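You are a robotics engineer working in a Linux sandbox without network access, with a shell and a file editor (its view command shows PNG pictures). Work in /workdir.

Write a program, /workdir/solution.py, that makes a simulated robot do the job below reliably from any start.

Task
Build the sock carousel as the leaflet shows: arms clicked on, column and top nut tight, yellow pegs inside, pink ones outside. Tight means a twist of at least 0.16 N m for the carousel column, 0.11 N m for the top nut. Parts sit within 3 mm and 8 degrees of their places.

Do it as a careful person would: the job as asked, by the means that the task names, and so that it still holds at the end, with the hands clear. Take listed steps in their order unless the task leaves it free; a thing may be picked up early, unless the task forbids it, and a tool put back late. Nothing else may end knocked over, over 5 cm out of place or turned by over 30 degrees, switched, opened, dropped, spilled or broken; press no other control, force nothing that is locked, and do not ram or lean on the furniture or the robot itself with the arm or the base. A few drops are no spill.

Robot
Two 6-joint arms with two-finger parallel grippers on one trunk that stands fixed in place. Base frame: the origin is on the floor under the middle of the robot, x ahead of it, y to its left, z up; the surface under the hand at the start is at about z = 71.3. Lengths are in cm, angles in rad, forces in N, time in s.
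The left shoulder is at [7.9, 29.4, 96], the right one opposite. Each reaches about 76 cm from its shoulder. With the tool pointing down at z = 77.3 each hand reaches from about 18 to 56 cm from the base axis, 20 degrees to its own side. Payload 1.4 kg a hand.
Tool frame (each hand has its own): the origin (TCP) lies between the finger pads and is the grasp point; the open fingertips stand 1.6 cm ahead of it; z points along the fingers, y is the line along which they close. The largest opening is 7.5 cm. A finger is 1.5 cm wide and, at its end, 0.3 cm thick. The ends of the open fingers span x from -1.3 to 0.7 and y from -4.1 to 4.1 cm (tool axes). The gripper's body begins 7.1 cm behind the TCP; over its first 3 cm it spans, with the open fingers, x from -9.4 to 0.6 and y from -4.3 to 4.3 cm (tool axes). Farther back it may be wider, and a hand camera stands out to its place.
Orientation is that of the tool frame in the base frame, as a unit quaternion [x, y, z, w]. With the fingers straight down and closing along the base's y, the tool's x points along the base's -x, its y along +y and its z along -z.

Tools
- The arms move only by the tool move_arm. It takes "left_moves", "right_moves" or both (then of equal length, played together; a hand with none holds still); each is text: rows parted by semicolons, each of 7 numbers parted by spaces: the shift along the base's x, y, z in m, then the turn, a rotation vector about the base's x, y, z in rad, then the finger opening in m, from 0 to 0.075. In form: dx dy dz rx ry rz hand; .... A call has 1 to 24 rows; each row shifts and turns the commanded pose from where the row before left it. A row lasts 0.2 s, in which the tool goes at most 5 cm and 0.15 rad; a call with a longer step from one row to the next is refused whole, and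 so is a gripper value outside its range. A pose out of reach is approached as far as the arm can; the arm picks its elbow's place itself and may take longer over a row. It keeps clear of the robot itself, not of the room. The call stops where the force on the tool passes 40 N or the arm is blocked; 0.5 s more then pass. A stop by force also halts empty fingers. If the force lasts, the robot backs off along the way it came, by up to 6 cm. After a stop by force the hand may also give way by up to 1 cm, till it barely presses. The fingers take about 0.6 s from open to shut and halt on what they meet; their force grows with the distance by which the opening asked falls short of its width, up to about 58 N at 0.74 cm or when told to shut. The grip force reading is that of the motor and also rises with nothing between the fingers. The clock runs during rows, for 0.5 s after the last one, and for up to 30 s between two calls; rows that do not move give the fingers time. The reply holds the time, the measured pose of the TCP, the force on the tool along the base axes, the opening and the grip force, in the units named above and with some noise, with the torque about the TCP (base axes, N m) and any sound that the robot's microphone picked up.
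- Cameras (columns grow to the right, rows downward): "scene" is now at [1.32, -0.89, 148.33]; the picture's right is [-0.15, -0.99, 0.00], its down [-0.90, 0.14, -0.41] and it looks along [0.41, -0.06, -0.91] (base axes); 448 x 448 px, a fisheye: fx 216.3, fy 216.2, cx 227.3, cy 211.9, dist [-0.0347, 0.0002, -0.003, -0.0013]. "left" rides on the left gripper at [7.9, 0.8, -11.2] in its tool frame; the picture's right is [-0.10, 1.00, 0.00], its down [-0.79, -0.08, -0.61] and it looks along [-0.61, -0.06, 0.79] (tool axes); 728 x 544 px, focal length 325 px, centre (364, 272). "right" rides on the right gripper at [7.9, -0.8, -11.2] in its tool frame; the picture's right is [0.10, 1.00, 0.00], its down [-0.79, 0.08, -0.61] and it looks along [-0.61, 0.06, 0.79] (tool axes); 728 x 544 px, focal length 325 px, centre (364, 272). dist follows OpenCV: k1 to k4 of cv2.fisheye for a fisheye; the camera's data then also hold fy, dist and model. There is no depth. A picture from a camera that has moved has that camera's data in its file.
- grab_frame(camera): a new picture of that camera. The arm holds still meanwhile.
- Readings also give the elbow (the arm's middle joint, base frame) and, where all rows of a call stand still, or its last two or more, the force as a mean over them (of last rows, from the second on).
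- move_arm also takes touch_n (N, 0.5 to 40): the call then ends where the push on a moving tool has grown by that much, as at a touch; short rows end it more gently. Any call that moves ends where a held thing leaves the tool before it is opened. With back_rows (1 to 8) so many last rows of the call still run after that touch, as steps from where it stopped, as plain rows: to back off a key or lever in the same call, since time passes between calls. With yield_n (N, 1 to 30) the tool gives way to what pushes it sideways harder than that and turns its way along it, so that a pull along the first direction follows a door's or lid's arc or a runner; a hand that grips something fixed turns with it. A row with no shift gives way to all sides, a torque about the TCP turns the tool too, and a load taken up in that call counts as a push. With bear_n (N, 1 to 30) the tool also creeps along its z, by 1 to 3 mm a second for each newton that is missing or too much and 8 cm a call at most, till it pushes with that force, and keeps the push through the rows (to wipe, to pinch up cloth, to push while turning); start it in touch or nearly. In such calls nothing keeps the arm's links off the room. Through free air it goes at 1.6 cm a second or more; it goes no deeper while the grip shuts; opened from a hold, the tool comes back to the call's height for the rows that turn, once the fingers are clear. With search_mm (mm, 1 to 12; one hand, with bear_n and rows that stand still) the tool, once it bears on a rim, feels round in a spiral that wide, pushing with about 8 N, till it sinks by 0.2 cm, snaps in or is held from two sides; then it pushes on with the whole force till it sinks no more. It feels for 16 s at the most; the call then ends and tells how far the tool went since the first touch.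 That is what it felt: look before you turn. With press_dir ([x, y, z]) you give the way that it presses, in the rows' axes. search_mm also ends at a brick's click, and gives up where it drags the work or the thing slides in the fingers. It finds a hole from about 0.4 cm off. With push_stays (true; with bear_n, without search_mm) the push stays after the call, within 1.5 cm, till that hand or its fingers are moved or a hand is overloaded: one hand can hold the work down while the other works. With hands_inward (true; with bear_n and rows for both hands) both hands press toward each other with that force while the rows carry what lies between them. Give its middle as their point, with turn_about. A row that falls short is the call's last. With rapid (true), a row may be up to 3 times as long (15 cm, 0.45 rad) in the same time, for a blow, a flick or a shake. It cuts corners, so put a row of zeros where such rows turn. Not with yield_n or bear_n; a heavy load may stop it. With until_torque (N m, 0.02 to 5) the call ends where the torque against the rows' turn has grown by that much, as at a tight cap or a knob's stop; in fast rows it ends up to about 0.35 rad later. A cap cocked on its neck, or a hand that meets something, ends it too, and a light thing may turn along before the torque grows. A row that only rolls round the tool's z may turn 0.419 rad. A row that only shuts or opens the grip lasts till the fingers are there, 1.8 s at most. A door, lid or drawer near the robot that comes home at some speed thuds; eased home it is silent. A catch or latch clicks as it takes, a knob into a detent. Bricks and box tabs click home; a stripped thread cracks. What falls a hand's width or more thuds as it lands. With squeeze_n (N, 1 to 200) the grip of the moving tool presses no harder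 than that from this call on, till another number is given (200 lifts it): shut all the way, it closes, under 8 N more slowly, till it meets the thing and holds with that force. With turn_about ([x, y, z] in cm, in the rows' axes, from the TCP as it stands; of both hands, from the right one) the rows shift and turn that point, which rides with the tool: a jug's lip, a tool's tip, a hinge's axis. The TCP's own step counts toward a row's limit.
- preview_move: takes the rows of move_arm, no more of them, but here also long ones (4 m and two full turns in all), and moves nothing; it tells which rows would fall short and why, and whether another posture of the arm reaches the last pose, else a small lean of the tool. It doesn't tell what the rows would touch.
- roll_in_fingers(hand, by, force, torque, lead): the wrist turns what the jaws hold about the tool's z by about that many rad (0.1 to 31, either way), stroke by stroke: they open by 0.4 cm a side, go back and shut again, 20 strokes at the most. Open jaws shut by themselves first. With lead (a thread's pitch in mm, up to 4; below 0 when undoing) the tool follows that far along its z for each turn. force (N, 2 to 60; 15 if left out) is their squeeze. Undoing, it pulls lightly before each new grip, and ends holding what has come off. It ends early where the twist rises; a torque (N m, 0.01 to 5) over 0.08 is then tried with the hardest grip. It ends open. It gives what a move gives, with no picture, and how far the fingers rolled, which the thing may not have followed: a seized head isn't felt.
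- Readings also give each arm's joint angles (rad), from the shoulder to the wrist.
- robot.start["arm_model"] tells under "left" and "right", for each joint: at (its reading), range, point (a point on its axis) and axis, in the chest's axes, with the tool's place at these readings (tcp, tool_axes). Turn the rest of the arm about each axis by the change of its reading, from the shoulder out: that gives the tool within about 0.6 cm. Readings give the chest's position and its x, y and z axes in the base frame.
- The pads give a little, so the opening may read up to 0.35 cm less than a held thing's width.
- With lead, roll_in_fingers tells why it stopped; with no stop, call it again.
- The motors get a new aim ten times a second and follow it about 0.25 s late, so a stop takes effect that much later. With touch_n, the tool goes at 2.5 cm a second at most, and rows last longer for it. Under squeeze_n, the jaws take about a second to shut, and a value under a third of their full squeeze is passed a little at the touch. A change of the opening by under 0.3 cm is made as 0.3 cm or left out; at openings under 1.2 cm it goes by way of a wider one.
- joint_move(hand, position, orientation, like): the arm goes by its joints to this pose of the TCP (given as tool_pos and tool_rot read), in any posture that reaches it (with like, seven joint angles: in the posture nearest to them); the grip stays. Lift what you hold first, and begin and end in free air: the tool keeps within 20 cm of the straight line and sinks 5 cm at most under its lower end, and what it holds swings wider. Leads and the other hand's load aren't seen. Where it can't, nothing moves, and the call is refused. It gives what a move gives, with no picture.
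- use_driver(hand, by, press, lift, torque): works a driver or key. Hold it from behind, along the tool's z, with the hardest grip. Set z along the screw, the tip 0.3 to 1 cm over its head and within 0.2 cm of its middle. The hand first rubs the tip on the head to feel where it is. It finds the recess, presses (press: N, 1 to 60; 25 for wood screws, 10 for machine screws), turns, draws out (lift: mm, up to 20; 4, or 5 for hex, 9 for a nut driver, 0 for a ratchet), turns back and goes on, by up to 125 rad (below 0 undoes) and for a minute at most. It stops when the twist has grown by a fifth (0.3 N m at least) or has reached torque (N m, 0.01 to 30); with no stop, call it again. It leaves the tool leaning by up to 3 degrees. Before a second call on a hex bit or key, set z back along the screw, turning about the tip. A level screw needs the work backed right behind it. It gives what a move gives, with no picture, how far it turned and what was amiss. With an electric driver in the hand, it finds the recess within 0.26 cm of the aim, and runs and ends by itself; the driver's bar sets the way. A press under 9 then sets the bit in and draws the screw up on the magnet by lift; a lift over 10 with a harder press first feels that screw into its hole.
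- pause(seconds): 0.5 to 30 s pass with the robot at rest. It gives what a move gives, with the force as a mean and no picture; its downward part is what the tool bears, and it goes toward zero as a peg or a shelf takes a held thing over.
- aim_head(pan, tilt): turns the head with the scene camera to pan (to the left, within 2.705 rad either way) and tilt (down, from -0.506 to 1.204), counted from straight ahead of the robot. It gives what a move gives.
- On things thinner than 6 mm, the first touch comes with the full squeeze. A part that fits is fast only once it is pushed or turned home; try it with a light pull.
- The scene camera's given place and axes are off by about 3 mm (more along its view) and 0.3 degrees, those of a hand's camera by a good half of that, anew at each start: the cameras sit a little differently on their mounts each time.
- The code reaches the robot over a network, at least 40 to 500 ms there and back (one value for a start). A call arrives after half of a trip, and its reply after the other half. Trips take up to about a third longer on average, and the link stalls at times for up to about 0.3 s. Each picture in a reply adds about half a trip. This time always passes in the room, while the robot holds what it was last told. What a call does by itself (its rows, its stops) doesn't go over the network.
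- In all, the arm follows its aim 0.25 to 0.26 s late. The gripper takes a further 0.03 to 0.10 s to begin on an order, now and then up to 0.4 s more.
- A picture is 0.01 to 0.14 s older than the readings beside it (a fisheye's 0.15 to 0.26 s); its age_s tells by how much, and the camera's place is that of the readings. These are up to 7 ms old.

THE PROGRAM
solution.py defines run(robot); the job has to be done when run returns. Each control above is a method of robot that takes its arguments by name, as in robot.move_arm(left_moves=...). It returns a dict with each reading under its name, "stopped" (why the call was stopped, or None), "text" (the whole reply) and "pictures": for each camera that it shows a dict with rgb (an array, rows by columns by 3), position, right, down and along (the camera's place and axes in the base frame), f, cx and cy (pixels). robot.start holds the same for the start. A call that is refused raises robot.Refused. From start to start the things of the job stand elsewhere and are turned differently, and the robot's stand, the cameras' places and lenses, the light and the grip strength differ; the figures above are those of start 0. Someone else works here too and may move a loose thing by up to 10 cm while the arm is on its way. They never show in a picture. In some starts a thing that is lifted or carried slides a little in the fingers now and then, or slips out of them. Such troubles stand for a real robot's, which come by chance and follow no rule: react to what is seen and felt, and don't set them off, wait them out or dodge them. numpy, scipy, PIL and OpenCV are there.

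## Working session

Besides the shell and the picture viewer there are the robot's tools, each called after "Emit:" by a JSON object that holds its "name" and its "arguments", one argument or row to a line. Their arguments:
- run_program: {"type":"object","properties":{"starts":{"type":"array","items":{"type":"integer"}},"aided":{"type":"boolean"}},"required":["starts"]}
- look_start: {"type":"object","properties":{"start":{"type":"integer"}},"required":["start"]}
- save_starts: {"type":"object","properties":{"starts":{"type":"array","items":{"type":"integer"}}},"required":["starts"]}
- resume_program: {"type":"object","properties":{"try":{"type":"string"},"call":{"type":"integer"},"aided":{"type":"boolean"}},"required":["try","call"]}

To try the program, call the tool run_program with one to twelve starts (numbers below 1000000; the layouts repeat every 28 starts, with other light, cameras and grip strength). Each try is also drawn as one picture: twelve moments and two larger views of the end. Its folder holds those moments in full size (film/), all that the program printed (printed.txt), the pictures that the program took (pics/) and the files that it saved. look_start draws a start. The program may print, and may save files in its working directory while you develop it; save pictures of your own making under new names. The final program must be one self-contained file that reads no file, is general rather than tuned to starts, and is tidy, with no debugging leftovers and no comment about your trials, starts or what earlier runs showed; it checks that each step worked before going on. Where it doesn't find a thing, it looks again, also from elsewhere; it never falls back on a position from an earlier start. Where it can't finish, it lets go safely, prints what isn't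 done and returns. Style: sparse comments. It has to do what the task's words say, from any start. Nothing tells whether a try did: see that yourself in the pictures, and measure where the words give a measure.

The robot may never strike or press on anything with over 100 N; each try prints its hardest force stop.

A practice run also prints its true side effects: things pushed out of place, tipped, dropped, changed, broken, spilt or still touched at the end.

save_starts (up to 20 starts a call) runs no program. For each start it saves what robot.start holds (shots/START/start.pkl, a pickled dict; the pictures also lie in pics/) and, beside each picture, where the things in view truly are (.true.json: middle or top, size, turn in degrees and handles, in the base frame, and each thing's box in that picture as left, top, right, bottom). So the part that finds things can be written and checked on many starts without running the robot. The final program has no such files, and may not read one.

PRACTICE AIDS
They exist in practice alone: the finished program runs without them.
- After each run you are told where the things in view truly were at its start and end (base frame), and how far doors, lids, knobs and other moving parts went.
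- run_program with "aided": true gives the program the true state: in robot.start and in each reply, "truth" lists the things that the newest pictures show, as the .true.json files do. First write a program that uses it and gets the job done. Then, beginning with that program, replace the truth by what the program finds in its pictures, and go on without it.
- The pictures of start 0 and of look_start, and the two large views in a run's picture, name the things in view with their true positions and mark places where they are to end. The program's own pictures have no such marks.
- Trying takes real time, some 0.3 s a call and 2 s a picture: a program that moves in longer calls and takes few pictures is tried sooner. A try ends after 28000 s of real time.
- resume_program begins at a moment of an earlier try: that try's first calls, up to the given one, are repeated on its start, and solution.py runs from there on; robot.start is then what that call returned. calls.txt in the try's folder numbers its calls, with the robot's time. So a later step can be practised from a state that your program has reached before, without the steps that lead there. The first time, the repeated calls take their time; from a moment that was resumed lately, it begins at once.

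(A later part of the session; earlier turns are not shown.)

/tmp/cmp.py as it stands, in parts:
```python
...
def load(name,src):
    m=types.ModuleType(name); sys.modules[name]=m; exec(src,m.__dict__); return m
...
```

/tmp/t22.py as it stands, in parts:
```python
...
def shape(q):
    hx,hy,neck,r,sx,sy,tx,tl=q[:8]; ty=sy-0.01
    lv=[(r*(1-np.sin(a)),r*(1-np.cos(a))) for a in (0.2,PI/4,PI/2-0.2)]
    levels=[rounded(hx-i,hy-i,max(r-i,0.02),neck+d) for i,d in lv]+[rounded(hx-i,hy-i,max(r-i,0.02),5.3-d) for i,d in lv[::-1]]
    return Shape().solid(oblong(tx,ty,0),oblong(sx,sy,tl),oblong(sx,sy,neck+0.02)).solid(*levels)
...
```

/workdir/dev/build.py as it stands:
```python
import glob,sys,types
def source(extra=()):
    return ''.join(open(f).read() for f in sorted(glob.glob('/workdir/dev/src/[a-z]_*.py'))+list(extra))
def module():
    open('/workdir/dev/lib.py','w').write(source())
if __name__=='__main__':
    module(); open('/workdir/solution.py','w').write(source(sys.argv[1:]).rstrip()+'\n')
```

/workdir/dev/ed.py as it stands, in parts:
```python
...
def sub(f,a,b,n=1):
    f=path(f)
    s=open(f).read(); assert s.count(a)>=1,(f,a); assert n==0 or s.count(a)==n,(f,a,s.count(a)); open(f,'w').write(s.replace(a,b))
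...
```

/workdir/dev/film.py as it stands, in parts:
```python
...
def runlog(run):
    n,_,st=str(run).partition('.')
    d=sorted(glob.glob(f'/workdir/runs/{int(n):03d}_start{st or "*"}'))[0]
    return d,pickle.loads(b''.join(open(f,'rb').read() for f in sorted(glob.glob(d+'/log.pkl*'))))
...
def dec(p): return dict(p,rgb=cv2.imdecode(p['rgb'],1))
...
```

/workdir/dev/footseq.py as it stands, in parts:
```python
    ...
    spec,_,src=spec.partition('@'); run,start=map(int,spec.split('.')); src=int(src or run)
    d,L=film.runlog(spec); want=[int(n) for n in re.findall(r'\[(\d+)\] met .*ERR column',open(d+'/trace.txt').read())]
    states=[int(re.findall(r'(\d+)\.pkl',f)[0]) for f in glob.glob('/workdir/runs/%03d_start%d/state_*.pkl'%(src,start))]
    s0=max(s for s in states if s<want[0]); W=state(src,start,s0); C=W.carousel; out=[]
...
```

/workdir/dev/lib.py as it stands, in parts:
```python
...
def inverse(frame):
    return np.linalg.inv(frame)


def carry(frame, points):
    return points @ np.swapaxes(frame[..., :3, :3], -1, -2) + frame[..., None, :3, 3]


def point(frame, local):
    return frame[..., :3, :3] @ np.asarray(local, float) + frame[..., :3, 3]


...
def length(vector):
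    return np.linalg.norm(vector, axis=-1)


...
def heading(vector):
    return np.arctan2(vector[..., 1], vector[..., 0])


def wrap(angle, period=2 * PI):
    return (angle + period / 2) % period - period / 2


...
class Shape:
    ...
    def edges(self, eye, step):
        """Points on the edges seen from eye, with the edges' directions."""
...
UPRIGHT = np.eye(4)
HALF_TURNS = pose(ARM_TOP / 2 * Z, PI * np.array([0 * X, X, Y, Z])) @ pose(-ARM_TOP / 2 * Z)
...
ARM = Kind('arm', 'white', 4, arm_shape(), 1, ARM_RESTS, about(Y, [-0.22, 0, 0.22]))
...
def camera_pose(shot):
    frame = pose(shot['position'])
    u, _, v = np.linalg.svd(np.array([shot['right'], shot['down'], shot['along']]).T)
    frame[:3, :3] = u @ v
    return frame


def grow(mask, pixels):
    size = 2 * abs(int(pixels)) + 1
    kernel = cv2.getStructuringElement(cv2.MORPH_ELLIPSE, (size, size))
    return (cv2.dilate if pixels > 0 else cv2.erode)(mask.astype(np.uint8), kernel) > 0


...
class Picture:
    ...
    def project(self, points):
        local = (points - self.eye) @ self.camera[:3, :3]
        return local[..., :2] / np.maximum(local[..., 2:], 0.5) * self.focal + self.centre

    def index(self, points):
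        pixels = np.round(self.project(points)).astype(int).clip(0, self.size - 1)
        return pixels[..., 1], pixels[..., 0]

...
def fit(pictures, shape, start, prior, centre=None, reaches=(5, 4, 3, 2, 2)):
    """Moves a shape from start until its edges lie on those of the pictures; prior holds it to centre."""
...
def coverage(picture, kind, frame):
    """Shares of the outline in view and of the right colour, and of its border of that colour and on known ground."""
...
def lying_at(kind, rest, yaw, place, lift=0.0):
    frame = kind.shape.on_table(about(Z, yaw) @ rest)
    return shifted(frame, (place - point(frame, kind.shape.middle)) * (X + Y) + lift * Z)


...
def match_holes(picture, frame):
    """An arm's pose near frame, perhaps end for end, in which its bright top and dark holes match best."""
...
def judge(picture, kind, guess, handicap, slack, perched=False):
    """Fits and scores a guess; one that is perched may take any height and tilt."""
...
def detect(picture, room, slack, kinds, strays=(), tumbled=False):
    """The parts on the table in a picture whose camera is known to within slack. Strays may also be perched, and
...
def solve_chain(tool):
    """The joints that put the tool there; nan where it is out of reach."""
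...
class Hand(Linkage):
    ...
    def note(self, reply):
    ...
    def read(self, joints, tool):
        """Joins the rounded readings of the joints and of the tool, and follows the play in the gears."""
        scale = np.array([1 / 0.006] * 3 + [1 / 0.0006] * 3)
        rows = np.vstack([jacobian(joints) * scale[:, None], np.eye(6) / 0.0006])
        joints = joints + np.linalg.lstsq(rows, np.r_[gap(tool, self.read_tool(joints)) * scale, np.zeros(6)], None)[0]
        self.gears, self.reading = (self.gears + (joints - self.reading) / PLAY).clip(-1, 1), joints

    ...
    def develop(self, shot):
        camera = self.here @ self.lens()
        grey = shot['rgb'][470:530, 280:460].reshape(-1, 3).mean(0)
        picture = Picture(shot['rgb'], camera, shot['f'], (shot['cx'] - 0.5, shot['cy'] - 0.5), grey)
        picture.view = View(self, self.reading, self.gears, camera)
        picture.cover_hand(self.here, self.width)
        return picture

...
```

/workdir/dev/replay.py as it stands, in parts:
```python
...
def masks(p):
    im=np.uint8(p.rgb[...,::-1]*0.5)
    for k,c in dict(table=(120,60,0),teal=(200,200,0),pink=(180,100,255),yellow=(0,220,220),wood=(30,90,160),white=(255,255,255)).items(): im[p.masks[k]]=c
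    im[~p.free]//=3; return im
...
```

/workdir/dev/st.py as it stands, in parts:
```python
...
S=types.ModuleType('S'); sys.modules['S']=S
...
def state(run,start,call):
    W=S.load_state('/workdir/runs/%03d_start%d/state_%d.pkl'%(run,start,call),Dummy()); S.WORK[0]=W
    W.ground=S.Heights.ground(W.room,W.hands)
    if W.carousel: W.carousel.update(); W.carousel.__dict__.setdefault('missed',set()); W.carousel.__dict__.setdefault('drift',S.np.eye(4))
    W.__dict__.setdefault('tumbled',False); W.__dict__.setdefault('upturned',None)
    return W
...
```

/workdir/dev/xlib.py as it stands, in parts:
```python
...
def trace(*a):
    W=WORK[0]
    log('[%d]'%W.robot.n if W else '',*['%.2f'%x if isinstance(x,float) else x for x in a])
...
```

View /workdir/dev/a.png

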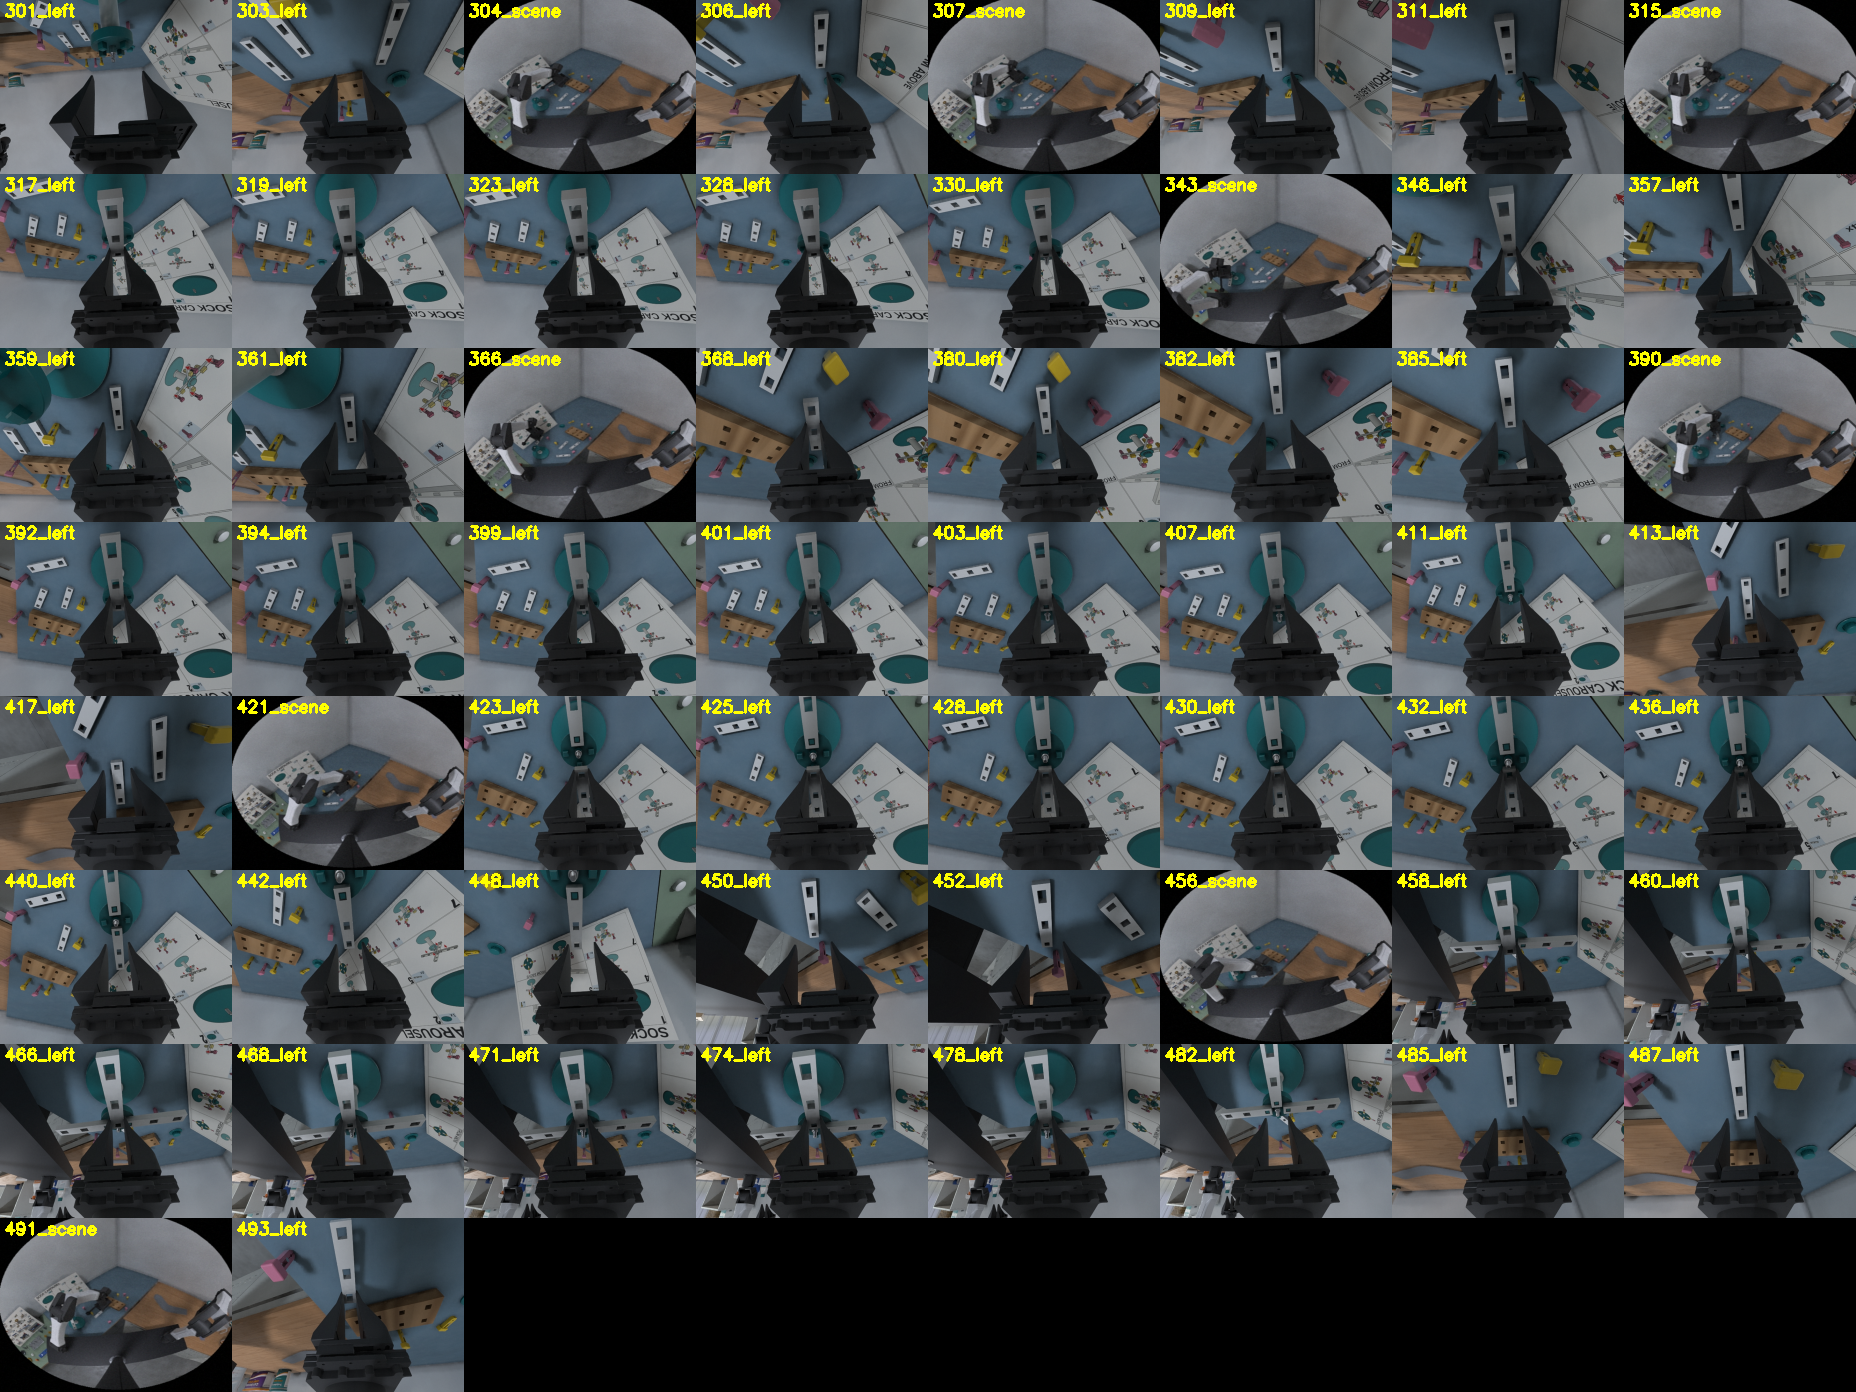

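```bash
cd /workdir && sed -n '/^class Linkage/,/^# ---.*the map/p' dev/final095.py; sed -n '/^class Hand/,/def anchor/p' dev/final095.py; sed -n '/    def look(self/,/^$/p' dev/final095.py; cat runs/096_start165/pics/389_left.json; cat dev/st.py; ls runs/097_start165 | grep state | tr '\n' ' '
```

```text
class Linkage:
    """One arm: where its readings put the tool, and where the tool truly is by the errors learnt so far."""

    def __init__(self, name, start):
        model = start['arm_model'][name]
        self.name, self.side = name, model['axis'][0][2]
        self.shoulder = pose(np.round(start['chest position'], 1) + [*model['point'][0][:2], 0])
        self.low, self.high = np.sort([self.from_reading(ends) for ends in np.array(model['range']).T], 0)
        self.low[2] = 0.42
        self.mount = inverse(read_pose(start, name)) @ camera_pose(start['pictures'][name])
        self.errors = USUAL_ERRORS.copy()

    def from_reading(self, reading):
        return (np.delete(reading, 2) - [0, 0, 0, 0, PI / 2, 0]) * [self.side, 1, 1, 1, self.side, self.side]

    def to_reading(self, joints):
        return np.insert(joints * [self.side, 1, 1, 1, self.side, self.side] + [0, 0, 0, 0, PI / 2, 0], 2, 0)

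    def read_tool(self, joints):
        return self.shoulder @ chain(joints)[-1]

    def base(self, errors):
        return self.shoulder @ pose(errors[..., 6:9], errors[..., 9:12])

    def links(self, joints, gears=0.0, errors=None):
        """gears tells for each joint, from -1 to 1, at which end of its play the motor stands."""
        errors = self.errors if errors is None else errors
        base = self.base(errors)
        return [base @ frame for frame in chain(joints + self.bias(joints, errors) + errors[..., 24:] * gears)]

    @staticmethod
    def bias(joints, errors):
        return errors[..., :6] + errors[..., 18:24] * weight_torques(joints)

    def tool(self, joints):
        return self.links(joints)[-1]

    def lens(self, errors=None):
        errors = self.errors if errors is None else errors
        return self.mount @ pose(errors[..., 12:15], errors[..., 15:18])

    def camera(self, joints, gears, errors):
        return self.links(joints, gears, errors)[-1] @ self.lens(errors)

    def joints_for(self, tool):
        true = solve_chain(inverse(self.base(self.errors)) @ tool)
        return true - self.bias(np.nan_to_num(true) - self.errors[:6], self.errors)

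    def leeway(self, joints):
        """How far the nearest joint is from its limit."""
        return np.nan_to_num(np.minimum(joints - self.low, self.high - joints).min(-1), nan=-1)

    def reaches(self, tools):
        return self.leeway(self.joints_for(tools)) > 0


# ---------------------------------------------------------------- the map
class Handle:
    """Where and how the shut fingertips drag a part, by how much, and the share of their way that it follows.
    hooks: they push it from behind, at most so far off its middle. band: the spots' heights over that middle."""
    spots: np.ndarray
    grips: Grips
    spans: tuple
    share: float = 1.0
    push: float = 2.5
    hooks: float = 0.0
    cost: float = 3.0
    upright: bool = True
    band: tuple = (0, 9)


BESIDE_ARM = np.array([*product((-0.8, 0, 0.8), (-1.8, 1.8), [0.7]), (5.8, 0, 0.7), (-5.8, 0, 0.7)])
BESIDE_PEG = np.vstack([ring(1.3, 3, 4), -0.7 * Z, (PEG_TOP + 0.7) * Z])
PEG_HANDLES = [Handle(np.array([PEG_TOP * Z]), FLAT_TOUCHES, (6,), push=1.5, cost=15),
               Handle(BESIDE_PEG, FLAT_TOUCHES, (3, 5), 0.8, 1, 0.9, 5, False, (-0.4, 0.4)),
               Handle(ring(0.5, 3, 4), FLAT_TOUCHES, (3,), 0.6, 1.5, cost=8, upright=False, band=(0.2, 9))]
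HANDLES = {HUB: [Handle(np.array([HUB_TOP * Z]), TOUCHES, (3, 6, 9, 12)),
                 Handle(ring(0.9, HUB_TOP + 0.3, 6), LONG_TOUCHES, (3,), 0.6)],
           NUT: [Handle(ring(2.1, NUT_TOP - 0.3, 16), LONG_TOUCHES, (2, 3, 4, 6), push=2, hooks=0.3),
                 Handle(ring(0.7, NUT_TOP, 8), LONG_TOUCHES, (3,), 0.4)],
           ARM: [Handle(BESIDE_ARM, LONG_TOUCHES, (2, 4, 7, 10), push=2, hooks=0.9),
                 Handle(np.outer(list(PEG_HOLES.values()), X) + ARM_TOP * Z, TOUCHES, (3, 6), cost=6)],
           COLUMN: [Handle(ring(1.6, COLUMN_TOP / 2, 36), LONG_TOUCHES, (3,), 0.9, 0.4, 0.3, 15, False, (0.65, 0.9))],
           **dict.fromkeys(PEGS.values(), PEG_HANDLES)}


@dataclass
class Move:
    """Carrying a part with one grip from source to target; index is its slot, unless it is only set down again."""
    cost: float
    part: Part
    hand: 'Hand'
    grip: Grips
    source: np.ndarray
    target: np.ndarray
    index: int = None
    spin: float = 0.0
    handle: Handle = None

    @property
    def way(self):
        return self.handle.share * (self.target - self.source)[:3, 3]

    def settled(self, width):
        """This move, after the pads have turned a standing peg so that it shows this width."""
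        planned, askew = heading(self.grip.frames[0, :3, 1]) - PI / 2, gap(self.source, self.part.frame)[5]
        misfits = [abs(across - 0.08 - width) + 0.05 * abs(wrap(turn - planned - askew, PI))
                   for turn, across in PEG_HOLDS]
        turn, width = PEG_HOLDS[np.argmin(misfits)]
        back = about(Z, wrap(planned - turn, PI))
        grip = replace(self.grip, frames=inverse(back) @ self.grip.frames, widths=np.array([width]))
        return replace(self, grip=grip, source=self.source @ back, target=self.target @ back)


# ---------------------------------------------------------------- moving a hand

FRICTION = np.array([0.0075, 0.019, 0.011, 0.0095, 0.0125, 0.0125])
STIFFNESS = np.array([70, 70, 60, 10, 10, 10])
PLAY = np.array([0.003, 0.003, 0.002, 0.002, 0.003, 0.003])
SCATTER = np.array([0.0018, 0.004, 0.0035, 0.003, 0.002, 0.0015])
SHOULDER = np.eye(6)[1]
JOINT_SETS = np.array(list(np.ndindex((2,) * 6)))[1:]


def jacobian(joints):
    """How each joint moves the tool, in cm and rad."""
    frames = chain(joints)
    axes = np.stack([frame[..., :3, :3] @ axis for frame, axis in zip(frames, AXES)], -2)
    arms = np.stack([frames[-1][..., :3, 3] - frame[..., :3, 3] for frame in frames[:-1]], -2)
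    return np.swapaxes(np.concatenate([np.cross(axes, arms), axes], -1), -1, -2)


def bend(joints, force):
    """The lead with which the soft joints make the tool press with this force."""
    return np.asarray(force) / 100 @ jacobian(joints)[..., :3, :] / STIFFNESS


@dataclass
class Load:
    """A part in the fingers; seat is its pose in the tool frame, taken is that pose as of the pick or the last slip."""
    kind: Kind
    seat: np.ndarray
    taken: np.ndarray
    width: float
    move: Move

    @property
    def points(self):
        return carry(self.seat, cloud(self.kind.shape, 0.8))


class Hand(Linkage):
    """One arm in motion. Its joints stop short of their aim, so the aim runs ahead by a lead for each direction."""

    def __init__(self, robot, name):
        super().__init__(name, robot.start)
        self.robot, self.told, self.anchored, self.heard = robot, WIDE, False, ''
        self.reading, self.gears = np.zeros(6), np.zeros(6)
        self.load, self.last_held, self.failures = None, np.full(3, -100.0), []
        self.note(robot.start)
        self.aim = self.reading
        self.leads = self.usual_leads = np.array([-FRICTION, FRICTION])

    def note(self, reply):
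        self.reply = reply
        self.heard += str(reply.get('heard') or '')
        self.read(self.from_reading(reply[self.name + '_joint angles']), read_pose(reply, self.name))
        self.width = reply[self.name + '_gripper_width']
        self.torque = np.array(reply[self.name + '_torque'])
        if self.load:
            self.last_held = self.here[:3, 3]

    def read(self, joints, tool):
        """Joins the rounded readings of the joints and of the tool, and follows the play in the gears."""
        scale = np.array([1 / 0.006] * 3 + [1 / 0.0006] * 3)
        rows = np.vstack([jacobian(joints) * scale[:, None], np.eye(6) / 0.0006])
        joints = joints + np.linalg.lstsq(rows, np.r_[gap(tool, self.read_tool(joints)) * scale, np.zeros(6)], None)[0]
        self.gears, self.reading = (self.gears + (joints - self.reading) / PLAY).clip(-1, 1), joints

    @property
    def joints(self):
        return self.reading + self.errors[24:] * self.gears

    @property
    def here(self):
        return self.tool(self.joints)

    def look(self):
        shot = self.robot.grab_frame(camera=self.name)['pictures'][self.name]
        self.read(self.reading, camera_pose(shot) @ inverse(self.mount))
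        return self.develop(shot)

    def develop(self, shot):
        camera = self.here @ self.lens()
        grey = shot['rgb'][470:530, 280:460].reshape(-1, 3).mean(0)
        picture = Picture(shot['rgb'], camera, shot['f'], (shot['cx'] - 0.5, shot['cy'] - 0.5), grey)
        picture.view = View(self, self.reading, self.gears, camera)
        picture.cover_hand(self.here, self.width)
        return picture

    def send(self, aims, opening=None, **options):
        """Plays the aims as rows; tells whether all of them ran."""
        if np.isnan(aims).any():
            raise Trouble('the %s hand does not reach so far' % self.name)
        self.told = self.told if opening is None else min(opening, WIDE)
        while len(aims):
            stops = np.vstack([self.aim, aims])
            tools = self.read_tool(stops)
            steps = gap(tools[1:], tools[:-1]) / (3 if options.get('rapid') else 1)
            counts = np.maximum(length(steps[:, :3]) / 4.5, length(steps[:, 3:]) / 0.14).astype(int) + 2
            aims = np.vstack([np.linspace(a, b, count)[1:] for a, b, count in zip(stops, stops[1:], counts)])
            batch, aims = np.vstack([self.aim, aims[:24]]), aims[24:]
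            tools = self.read_tool(batch)
            rows = gap(tools[1:], tools[:-1]) * [0.01, 0.01, 0.01, 1, 1, 1]
            text = '; '.join(' '.join('%.6f' % value for value in (*row, self.told / 100)) for row in rows)
            self.aim = batch[-1]
            self.note(self.robot.move_arm(**{self.name + '_moves': text}, **options))
            if self.reply['stopped']:
                self.aim, self.anchored = self.reading, False
                return False
            if 'out of reach' in self.reply['text']:
                self.anchor()
        return True

    def lead_along(self, path, slack=0.0015):
        aims, aim, at = [], self.joints + (self.aim - self.joints).clip(*self.leads), self.joints
        for stop in path:
            moves = np.abs(stop - at) > slack
            aim = np.where(moves, stop + np.where(stop > at, self.leads[1], self.leads[0]), aim)
            at = np.where(moves, stop, at)
            aims.append(aim)
        return np.array(aims)

    def follow(self, path, push=0.0, opening=None, way=-Z, **options):
        """Takes the tool along a path of joints, pressing along way with push; the fingers move first."""
        aims = np.clip(self.lead_along(path) + bend(path, push * way), self.low, self.high)
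        if opening is not None and abs(min(opening, WIDE) - self.told) > 0.05:
            aims = np.vstack([self.aim, aims])
        return self.send(aims, opening, **options)

    def paced(self, start, end, pace):
        tools = self.read_tool(np.linspace(start, end, 9))
        steps = gap(tools[1:], tools[:-1])
        count = 8 * max(length(steps[:, :3]).max() / pace, length(steps[:, 3:]).max() / (0.03 * pace + 0.005))
        return np.linspace(start, end, int(count) + 2)[1:]

    def swing(self, *stops, pace=4.0, **options):
        stops = [self.joints, *stops]
        return self.follow(np.vstack([self.paced(a, b, pace) for a, b in zip(stops, stops[1:])]), **options)

    def line(self, target, pace):
        """Joints that take the tool straight toward target, as far as the arm reaches."""
        start = self.tool(self.joints)
        step = gap(target, start)
        count = int(max(length(step[:3]) / pace, length(step[3:]) / 0.12)) + 1
        path = self.joints_for(nudge(start, np.outer(np.arange(count + 1) / count, step)))
        path = path[np.cumprod(self.leeway(path) > -0.02) > 0]
        return path[1:] if len(path) > 1 else self.joints[None]

    def slide(self, target, pace=1.5, **options):
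        return self.follow(self.line(target, pace), **options)

    def lift(self, height, pace=1.5):
        """Straight up as far as the arm reaches, and the rest by the shoulder."""
        path = self.line(shifted(self.here, height * Z), pace)
        rest = (height + (self.here - self.tool(path[-1]))[2, 3]) / self.slopes(UPRIGHT)[2, 1]
        self.follow(np.vstack([path, self.paced(path[-1], path[-1] + rest * SHOULDER, pace)]))

    def stay(self, rows, opening=None, **options):
        return self.send(np.tile(self.aim, (rows, 1)), opening, **options)

    def relax(self):
        """Takes the strain off the joints, so that nothing springs when the fingers open."""
        self.send(np.tile(self.joints + self.leads.mean(0), (2, 1)))

    def limited(self, joints):
        return joints.clip(self.low + FRICTION, self.high - FRICTION)

    def step_to(self, goal, least=0.0015):
        """A short step in free air, from which the leads are learnt. No aim stays where its joint is about to slip."""
        start, goal = self.joints, self.limited(goal)
        aims = self.lead_along(np.vstack([self.paced(start, goal, 0.8), goal, goal]), least)
        rest = goal + (aims[-1] - goal).clip(*(self.leads + np.outer([0.4, -0.4], FRICTION)))
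        if not self.send(np.vstack([aims, rest]).clip(self.low, self.high)):
            raise Trouble('the %s hand has met something' % self.name)
        if 'out of reach' not in self.reply['text']:
            sent, moved = (np.outer([-1, 1], end - start) > least for end in (goal, self.joints))
            leads = self.leads + 0.6 * (goal - self.joints).clip(-0.01, 0.01) * sent
            self.leads = leads.clip(np.outer([-1.4, 0.6], FRICTION) - 0.007, np.outer([-0.6, 1.4], FRICTION) + 0.007)
            self.usual_leads = self.usual_leads + 0.12 * (self.leads - self.usual_leads) * (sent & moved)

    def settle(self, target, within=0.1, tries=4):
        goal = self.line(target, 2.0)[-1]
        for _ in range(tries):
            miss = gap(self.tool(goal), self.here)
            if length(miss[:3]) + 4 * length(miss[3:]) > within + 0.02:
                self.step_to(goal)

    def slopes(self, tip):
        """How each joint moves a frame that rides on the tool."""
        return lever(self.here[:3, :3] @ tip[:3, 3]) @ both(self.base(self.errors)[:3, :3]) @ jacobian(self.joints)

    def miss(self, tip, rim, hover, weights):
        """How far tip is from hovering over rim so that the shoulder alone lowers it in, weighted along rim's axes."""
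        way = self.slopes(tip)[:3, 1] / self.slopes(tip)[2, 1]
        weight = weights @ both(rim[:3, :3]).T
        weight[:, 2] -= weight[:, :2] @ way[:2] * bool(hover)
        return weight @ gap(shifted(rim, hover * way), self.here @ tip), weight @ self.slopes(tip)

    def trim(self, *aim, tries=4):
        """Takes out the miss with those joints that do it most exactly."""
        for _ in range(tries):
            miss, slopes = self.miss(*aim)
            if length(miss) < 0.8:
                break
            steps = self.limited(self.joints + np.linalg.pinv(slopes * JOINT_SETS[:, None]) @ miss) - self.joints
            left = ((steps @ slopes.T - miss) ** 2).sum(1) + JOINT_SETS @ (length(slopes.T) * SCATTER) ** 2
            self.step_to(self.joints + steps[left.argmin()], 1e-4)

    def dip(self, tip, depth):
        """Lowers tip by the shoulder alone."""
        self.follow(self.joints - np.outer([0.5, 1, 1], depth / self.slopes(tip)[2, 1] * SHOULDER))

    def land(self, target):
        """Lowers the tool step by step until the load bears on something; gives its height over target."""
        for height in np.arange((self.here - target)[2, 3] - 0.3, -1.3, -0.3):
            before = self.here
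            self.slide(shifted(target, height * Z))
            if (before - self.here)[2, 3] < 0.12 and (self.here - target)[2, 3] > height + 0.35 * (height > 0.1):
                break
        self.relax()
        return (self.here - target)[2, 3]

    def points(self):
        return hand_points(self.width, self.load.points) if self.load else hand_points(self.width)

    def holds(self):
        return bool(self.load) and -0.5 < self.width - self.load.width < 0.35

    def check_load(self):
        if not self.holds():
            raise Trouble('the %s is not held properly' % self.load.kind.name)

    def anchor(self):
    def look(self):
        shot = self.robot.grab_frame(camera=self.name)['pictures'][self.name]
        self.read(self.reading, camera_pose(shot) @ inverse(self.mount))
        return self.develop(shot)

{"position": [20.49, -0.03, 84.26], "right": [0.3598, 0.9323, 0.035], "down": [0.1773, -0.1051, 0.9786], "along": [0.916, -0.3459, -0.2031], "f": 325.3, "cx": 364.0, "cy": 272.0, "age_s": 0.102}import sys; sys.path.insert(0,'/workdir/dev')
import build,types
S=types.ModuleType('S'); sys.modules['S']=S
exec(compile(build.source(['/workdir/dev/devrun.py','/workdir/dev/xlib.py']),'S','exec'),S.__dict__)
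S.QUIET=False
class Dummy:
    n=0; truth=None
    class Refused(Exception): pass
def state(run,start,call):
    W=S.load_state('/workdir/runs/%03d_start%d/state_%d.pkl'%(run,start,call),Dummy()); S.WORK[0]=W
    W.ground=S.Heights.ground(W.room,W.hands)
    if W.carousel: W.carousel.update(); W.carousel.__dict__.setdefault('missed',set()); W.carousel.__dict__.setdefault('drift',S.np.eye(4))
    W.__dict__.setdefault('tumbled',False); W.__dict__.setdefault('upturned',None)
    return W
globals().update({k:v for k,v in S.__dict__.items() if not k.startswith('__')})
state_143.pkl state_222.pkl state_253.pkl state_281.pkl state_324.pkl state_353.pkl state_386.pkl state_410.pkl state_42.pkl state_433.pkl state_461.pkl state_549.pkl state_578.pkl state_611.pkl state_646.pkl state_66.pkl state_682.pkl state_718.pkl state_752.pkl state_789.pkl state_826.pkl state_88.pkl 
```

```bash
cd /workdir && cat > /tmp/t1.py <<'E'
from st import *
import json
import PIL.Image
np=S.np
W=state(97,165,353)
h=W.hands[0]
def pic(n,run='096_start165'):
    d=json.load(open(f'/workdir/runs/{run}/pics/{n}_left.json')); d['rgb']=np.array(PIL.Image.open(f'/workdir/runs/{run}/pics/{n}_left.png').convert('RGB'))
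    tool=camera_pose(d)@inverse(h.mount)
    h.reading=solve_chain(inverse(h.shoulder)@tool); h.gears=np.zeros(6); h.width=3.7
    return h.develop(d)
ims=[]
for n in (389,392,394,397,409,419):
    p=pic(n)
    ss=detect(p,W.room,0.25,[ARM])
    im=np.uint8(p.rgb)[...,::-1].copy()
    im[p.masks['white']&~grow(p.masks['white'],-1)]=(0,0,255)
    for s in ss:
        print(n,s.score,s.fit.met,s.seen,s.frame[:3,3],np.degrees(heading(s.frame[:3,0])))
        pts=p.project(carry(s.fit.frame,ARM.shape.edges(point(inverse(s.fit.frame),p.eye),0.2)[0]))
        for q in pts: cv2.circle(im,tuple(np.int32(q)),1,(0,255,0),-1)
    if not ss: print(n,'none')
    ims.append(cv2.resize(im[0:280,230:510],None,fx=1.8,fy=1.8))
cv2.imwrite('/workdir/dev/a.png',np.vstack([np.hstack(ims[:3]),np.hstack(ims[3:])]))
E
dev/py /tmp/t1.py
```

```text
389 0.6694622923890661 0.693241136370297 0.9999998003992414 [35.88 -4.77 74.  ] -15.954544652426273
392 0.9936944242361684 0.9923664122137404 0.898500614917449 [34.87 -4.33 74.  ] 164.1395463895873
394 0.8415735994392086 0.8898894666346814 0.9999997751293511 [35.45 -4.85 74.  ] -16.17807590387595
397 0.9941851375086281 0.9928057553956835 0.9999998367347205 [34.7  -4.46 74.  ] 163.95511310961922
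409 0.9826271489426464 0.991304347826087 0.999999715828441 [34.72 -4.51 74.  ] 164.01121403032593
419 0.9947692359223433 0.993103448275862 0.9999998401534782 [34.96 -4.43 74.  ] 164.6351075187089
```

```bash
cd /workdir && cat dev/armdb.py | head -50; cat dev/ed.py; sed -n '/^def judge/,/^def is_credible/p' dev/src/c_vision.py; cat dev/replay.py | head -40
```

```text
import sys,pickle; sys.path.insert(0,'/workdir/dev')
from replay import *
DB=pickle.load(open('/workdir/dev/truth.pkl','rb'))
def pictures(s):
    st=DB[s]['state']; run='%d.%d'%(int(st.split('/')[-2][:3]),s)
    W=replay(run,st); d,L=runlog(run)
    for e in L['log']:
        if 'r' not in e: continue
        r=undo(e)
        if e['kind']!='grab_frame':
            for h in W.hands: h.note(r)
        elif e['kw']['camera']!='scene':
            c=e['kw']['camera']; h=W.hands[c=='right']; shot=r['pictures'][c]
            h.read(h.reading,camera_pose(shot)@inverse(h.mount)); yield W,e['n'],h.develop(shot)
if __name__=='__main__':
    out=[]
    for s in map(int,sys.argv[2:]):
        for W,n,p in pictures(s):
            T=[t for t in DB[s]['things'] if t['name']=='carousel arm']
            for g in detect(p,W.room,0.25,[ARM,COLUMN]):
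                if g.kind is not ARM: continue
                t=min(T,key=lambda t:length(np.array(t['centre'])[:2]-g.frame[:2,3]))
                if length(np.array(t['centre'])[:2]-g.frame[:2,3])>3: continue
                ok=abs(wrap(heading(g.frame[:3,0])-np.radians(t['yaw'])))<0.5
                f=g.fit.frame@about(Z,0 if ok else PI)
                xs,ys=np.meshgrid(np.arange(-6,6,0.04),np.arange(-1.4,1.4,0.04)); P=carry(f,np.c_[xs.ravel(),ys.ravel(),0*xs.ravel()+1])
                at=np.float32(p.project(P)).reshape(*xs.shape,2); im=cv2.remap(p.rgb,at[...,0],at[...,1],cv2.INTER_LINEAR)
                out.append(dict(s=s,n=n,ok=ok,score=g.score,seen=g.seen,depth=float(p.depth(f[:3,3])),im=np.uint8(im),eye=point(inverse(f),p.eye),shown=p.shows(P).reshape(xs.shape),light=p.light))
    pickle.dump(out,open(sys.argv[1],'wb'))
def path(f):
    if '/' in f: return f
    return '/workdir/dev/src/'+f+('' if f.endswith('.py') else '.py')
def sub(f,a,b,n=1):
    f=path(f)
    s=open(f).read(); assert s.count(a)>=1,(f,a); assert n==0 or s.count(a)==n,(f,a,s.count(a)); open(f,'w').write(s.replace(a,b))
def between(f,a,b,new):
    f=path(f)
    s=open(f).read(); i=s.index(a); j=s.index(b,i) if b else len(s); open(f,'w').write(s[:i]+new+s[j:])
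def judge(picture, kind, guess, handicap, slack, perched=False):
    """Fits and scores a guess; one that is perched may take any height and tilt."""
    guess, give = match_holes(picture, guess) if kind is ARM and guess[2, 2] > 0.5 else guess, slack + 2 * perched
    prior = stiffness([1 + perched, 1 + perched, 0.03 + give, *[0.005 + give / 12] * 2, 0.3])
    result = fit([picture], kind.shape, guess, prior, reaches=(7, 6) * perched + (5, 4, 3, 2, 2))
    seen, inside, outside, ground = coverage(picture, kind, result.frame)
    score = (inside - outside + result.met) / 2 - handicap - max(0, 0.25 - ground) * 2 - max(0, 0.7 - seen)
    score -= 0.03 * ((result.frame[2, 3] - guess[2, 3]) / (0.1 + give)) ** 2
    score -= 0.2 * perched * max(0, TABLE - 0.5 - carry(result.frame, kind.shape.corners)[:, 2].min())
    vote = 0.0
    if kind is COLUMN and guess[2, 2] < 0.5:
        vote = spindle_sign(picture, result.frame) - spindle_sign(picture, result.frame @ END_FOR_END)
    middle = point(result.frame, kind.shape.middle)
    place = picture.cast(picture.project(middle), point(guess, kind.shape.middle)[2])
    frame = about(Z, gap(result.frame, guess)[5]) @ guess
    frame = result.frame if perched else shifted(frame, place - point(frame, kind.shape.middle))
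    return Sighting(kind, frame, result, score + 0.1 * min(vote, 0), seen, vote, perched)


def is_credible(sighting):
"""from replay import *; W=replay('41', 'state path'): a robot that gives back the logged replies in their order"""
import sys,glob,os; sys.path.insert(0,'/workdir/dev')
import build
exec(build.source(['/workdir/dev/devrun.py','/workdir/dev/xlib.py','/tmp/x.py']))
QUIET=False
from film import runlog,shots,dec
class End(Exception): pass
class Fake:
    class Refused(Exception): pass
    def __init__(s,L,first=0): s.start=L['start']; s.L=[e for e in L['log'] if e['n']>first]; s.k=0
    def __getattr__(s,name):
        def f(**kw):
            if s.k>=len(s.L): raise End()
            e=s.L[s.k]; s.k+=1
            if e['kind']!=name: raise End('call %d: %s, logged %s'%(e['n'],name,e['kind']))
            if 'r' not in e: raise s.Refused(e['refused'])
            return undo(e)
        return f
def undo(e):
    r=dict(e['r'])
    if r.get('pictures'): r['pictures']={c:dec(p) for c,p in r['pictures'].items()}
    return r
def replay(run,path=None):
    d,L=runlog(run); os.makedirs('/tmp/rep',exist_ok=True); os.chdir('/tmp/rep')
    if path is None: W=WORK[0]=Builder(Logged(Fake(L))); return W
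    if isinstance(path,int): path=d+'/state_%d.pkl'%path
    import re; return boot(Fake(L,int(re.findall(r'(\d+)\.pkl',path)[0])),path)[1]
def at(run,path,call):
    """the state at path, with the hands as they were at call, and that call's picture"""
    W=replay(run,path); d,L=runlog(run); pic=None
    for e in L['log']:
        if W.robot.n<e['n']<=call and 'r' in e:
            r=undo(e)
            if e['kind']!='grab_frame':
                for h in W.hands: h.note(r)
            elif e['n']==call:
                c=e['kw']['camera']; h=W.hands[c=='right']; shot=r['pictures'][c]; W.robot.truth=r.get('truth')
                if c=='scene': return W,None,plan_view(shot)
                h.read(h.reading,camera_pose(shot)@inverse(h.mount)); return W,h,h.develop(shot)
def tile(ims,nc,name='/workdir/dev/a.png'):
```

```bash
cd /workdir && cat > /tmp/e.py <<'E'
from ed import *
sub('c_vision',"""    guess, give = match_holes(picture, guess) if kind is ARM and guess[2, 2] > 0.5 else guess, slack + 2 * perched
""","""    flat_arm = kind is ARM and guess[2, 2] > 0.5
    guess, give = match_holes(picture, guess) if flat_arm else guess, slack + 2 * perched
""")
sub('c_vision',"""    seen, inside, outside, ground = coverage(picture, kind, result.frame)
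    score = (inside""","""    if flat_arm and 0.5 < result.met < 0.93 and FLIP[0]:
        # from low down, an arm's holes are easily taken for one another
        reverse = fit([picture], kind.shape, result.frame @ HALF_TURNS[3], prior, guess @ HALF_TURNS[3])
        if reverse.met > max(result.met + 0.05, 0.85):
            guess, result = guess @ HALF_TURNS[3], reverse
    seen, inside, outside, ground = coverage(picture, kind, result.frame)
    score = (inside""")
sub('c_vision',"def judge(","FLIP = [1]\ndef judge(")
E
dev/py /tmp/e.py; dev/py /tmp/t1.py
cat > dev/fliptest.py <<'E'
import sys,glob,re,pickle
from st import *
from film import runlog,dec
np=S.np
out=[]
for run in sys.argv[1:]:
    r,s=map(int,run.split('.'))
    sts=sorted(int(re.findall(r'(\d+)\.pkl',f)[0]) for f in glob.glob('/workdir/runs/%03d_start%d/state_*.pkl'%(r,s)))
    W=state(r,s,sts[len(sts)//2]); d,L=runlog(run)
    calls={int(l[1:l.index(']')]) for l in open(d+'/trace.txt') if 'confirm arm' in l or 'confirm column' in l or 'confirm hub' in l}
    truth=None; T0={}
    for e in L['log']:
        if 'r' not in e: continue
        rr=e['r']
        if e['kind']!='grab_frame':
            if 'left_joint angles' in rr:
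                for h in W.hands: h.load=None; h.note(rr)
        elif e['kw']['camera']!='scene' and (e['n'] in calls or e['n']<sts[0]):
            c=e['kw']['camera']; h=W.hands[c=='right']; shot=dec(rr['pictures'][c])
            h.read(h.reading,camera_pose(shot)@inverse(h.mount)); p=h.develop(shot)
            T=[t for t in rr.get('truth') or [] if t['name']=='carousel arm']
            if not T: continue
            row={}
            for f in (0,1):
                S.FLIP[0]=f
                for g in detect(p,W.room,0.25,[ARM]):
                    k=min(range(len(T)),key=lambda k:length(np.array(T[k]['centre'])[:2]-g.frame[:2,3])); t=T[k]
                    dist=length(np.array(t['centre'])[:2]-g.frame[:2,3])
                    if dist>3 or t['centre'][2]>76: continue
                    ok=abs(wrap(heading(g.frame[:3,0])-np.radians(t['yaw'])))<0.5
                    row.setdefault(k,{})[f]=(bool(ok),round(float(dist),2),round(float(g.fit.met),2),round(float(g.seen),2),round(float(g.score),2))
            for k,v in row.items():
                out.append(v)
                if v.get(0)!=v.get(1) or not v[0][0]: print(run,e['n'],v,flush=True)
print(len(out),[sum(1 for v in out if f in v and not v[f][0]) for f in (0,1)])
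E
(dev/py dev/fliptest.py 95.151 95.152 95.153 95.154 95.155 95.156 97.165 > /tmp/o1.txt 2>&1 &  dev/py dev/fliptest.py 95.157 95.158 95.159 95.160 95.161 95.162 97.163 > /tmp/o2.txt 2>&1; wait); cat /tmp/o1.txt /tmp/o2.txt
```

```text
389 0.6694622923890661 0.693241136370297 0.9999998003992414 [35.88 -4.77 74.  ] -15.954544652426273
392 0.9936944242361684 0.9923664122137404 0.898500614917449 [34.87 -4.33 74.  ] 164.1395463895873
394 0.8415735994392086 0.8898894666346814 0.9999997751293511 [35.45 -4.85 74.  ] -16.17807590387595
397 0.9941851375086281 0.9928057553956835 0.9999998367347205 [34.7  -4.46 74.  ] 163.95511310961922
409 0.9826271489426464 0.991304347826087 0.999999715828441 [34.72 -4.51 74.  ] 164.01121403032593
419 0.9947692359223433 0.993103448275862 0.9999998401534782 [34.96 -4.43 74.  ] 164.6351075187089
95.151 29 {1: (False, 0.4, 0.85, 1.0, 0.59)}
95.153 22 {0: (False, 2.76, 0.54, 1.0, 0.52), 1: (False, 2.76, 0.54, 1.0, 0.52)}
95.154 25 {0: (False, 0.61, 0.83, 1.0, 0.72), 1: (False, 0.61, 0.83, 1.0, 0.72)}
95.155 257 {0: (False, 0.68, 0.85, 1.0, 0.91), 1: (True, 0.72, 0.99, 1.0, 1.0)}
342 [3, 3]
95.160 37 {0: (False, 0.24, 0.77, 1.0, 0.67), 1: (False, 0.24, 0.77, 1.0, 0.67)}
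97.163 341 {0: (False, 1.75, 0.71, 1.0, 0.65), 1: (False, 1.75, 0.71, 1.0, 0.65)}
406 [2, 2]
```

View /workdir/dev/a.png

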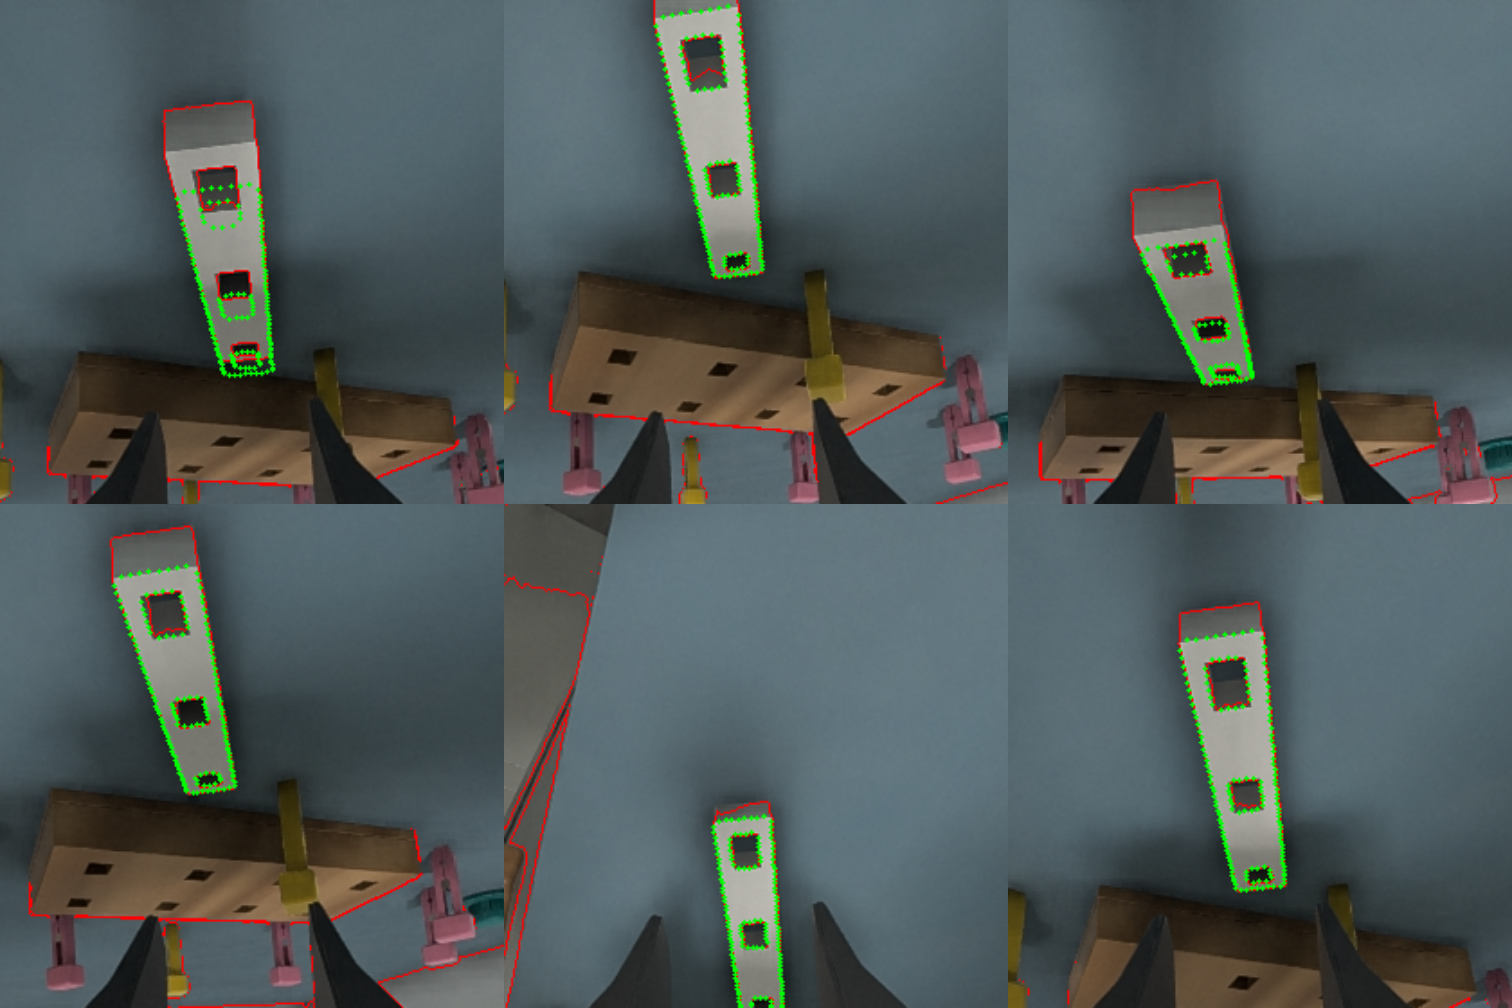

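```bash
cd /workdir && cat > /tmp/t2.py <<'E'
exec(open('/tmp/t1.py').read().split('ims=[]')[0])
old=S.match_holes
def mh(picture,frame):
    r=old(picture,frame); print('  guess',frame[:3,3],np.degrees(heading(frame[:3,0])),'->',r[:3,3],np.degrees(heading(r[:3,0]))); return r
S.match_holes=mh
true=lying_at(ARM,UPRIGHT,np.radians(164),np.array([34.8,-4.43,74.5]))
for n in (389,394,409):
    p=pic(n); print(n)
    ss=detect(p,W.room,0.25,[ARM])
    s=judge(p,ARM,true,0,0.25); print('  from truth',s.fit.met,s.frame[:3,3],np.degrees(heading(s.frame[:3,0])))
    s=judge(p,ARM,ss[0].frame,0,0.25); print('  again',s.fit.met,s.frame[:3,3],np.degrees(heading(s.frame[:3,0])))
E
dev/py /tmp/t2.py
```

```text
389
  guess [38.15 -6.15 74.  ] -22.499999999999993 -> [35.64 -4.72 74.  ] -15.624506458430119
  guess [34.8  -4.43 74.  ] 164.0 -> [34.7 -4.4 74. ] 164.0
  from truth 0.9932885906040269 [34.7  -4.44 74.  ] 163.98699060332925
  guess [35.88 -4.77 74.  ] -15.954544652426273 -> [34.73 -4.44 74.  ] 164.04545534757372
  again 0.9932885906040269 [34.7  -4.44 74.  ] 163.98607798988533
394
  guess [38.   -6.32 74.  ] -22.499999999999993 -> [35.49 -4.89 74.  ] -15.624506458430119
  guess [34.8  -4.43 74.  ] 164.0 -> [35.13 -4.73 74.  ] 164.0
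  from truth 0.9865771812080537 [35.09 -4.74 74.  ] 164.06776530936327
  guess [35.45 -4.85 74.  ] -16.17807590387595 -> [35.16 -4.76 74.  ] 163.82192409612406
  again 0.9865771812080537 [35.09 -4.74 74.  ] 164.0681557579905
409
  guess [35.35 -4.65 74.  ] -15.000000000000046 -> [34.77 -4.49 74.  ] 164.99999999999997
  guess [34.8  -4.43 74.  ] 164.0 -> [34.68 -4.5  74.  ] 164.0
  from truth 0.991304347826087 [34.72 -4.51 74.  ] 164.01229626261846
  guess [34.72 -4.51 74.  ] 164.01121403032593 -> [34.72 -4.51 74.  ] 164.01121403032593
  again 0.991304347826087 [34.72 -4.51 74.  ] 164.0126827446771
```

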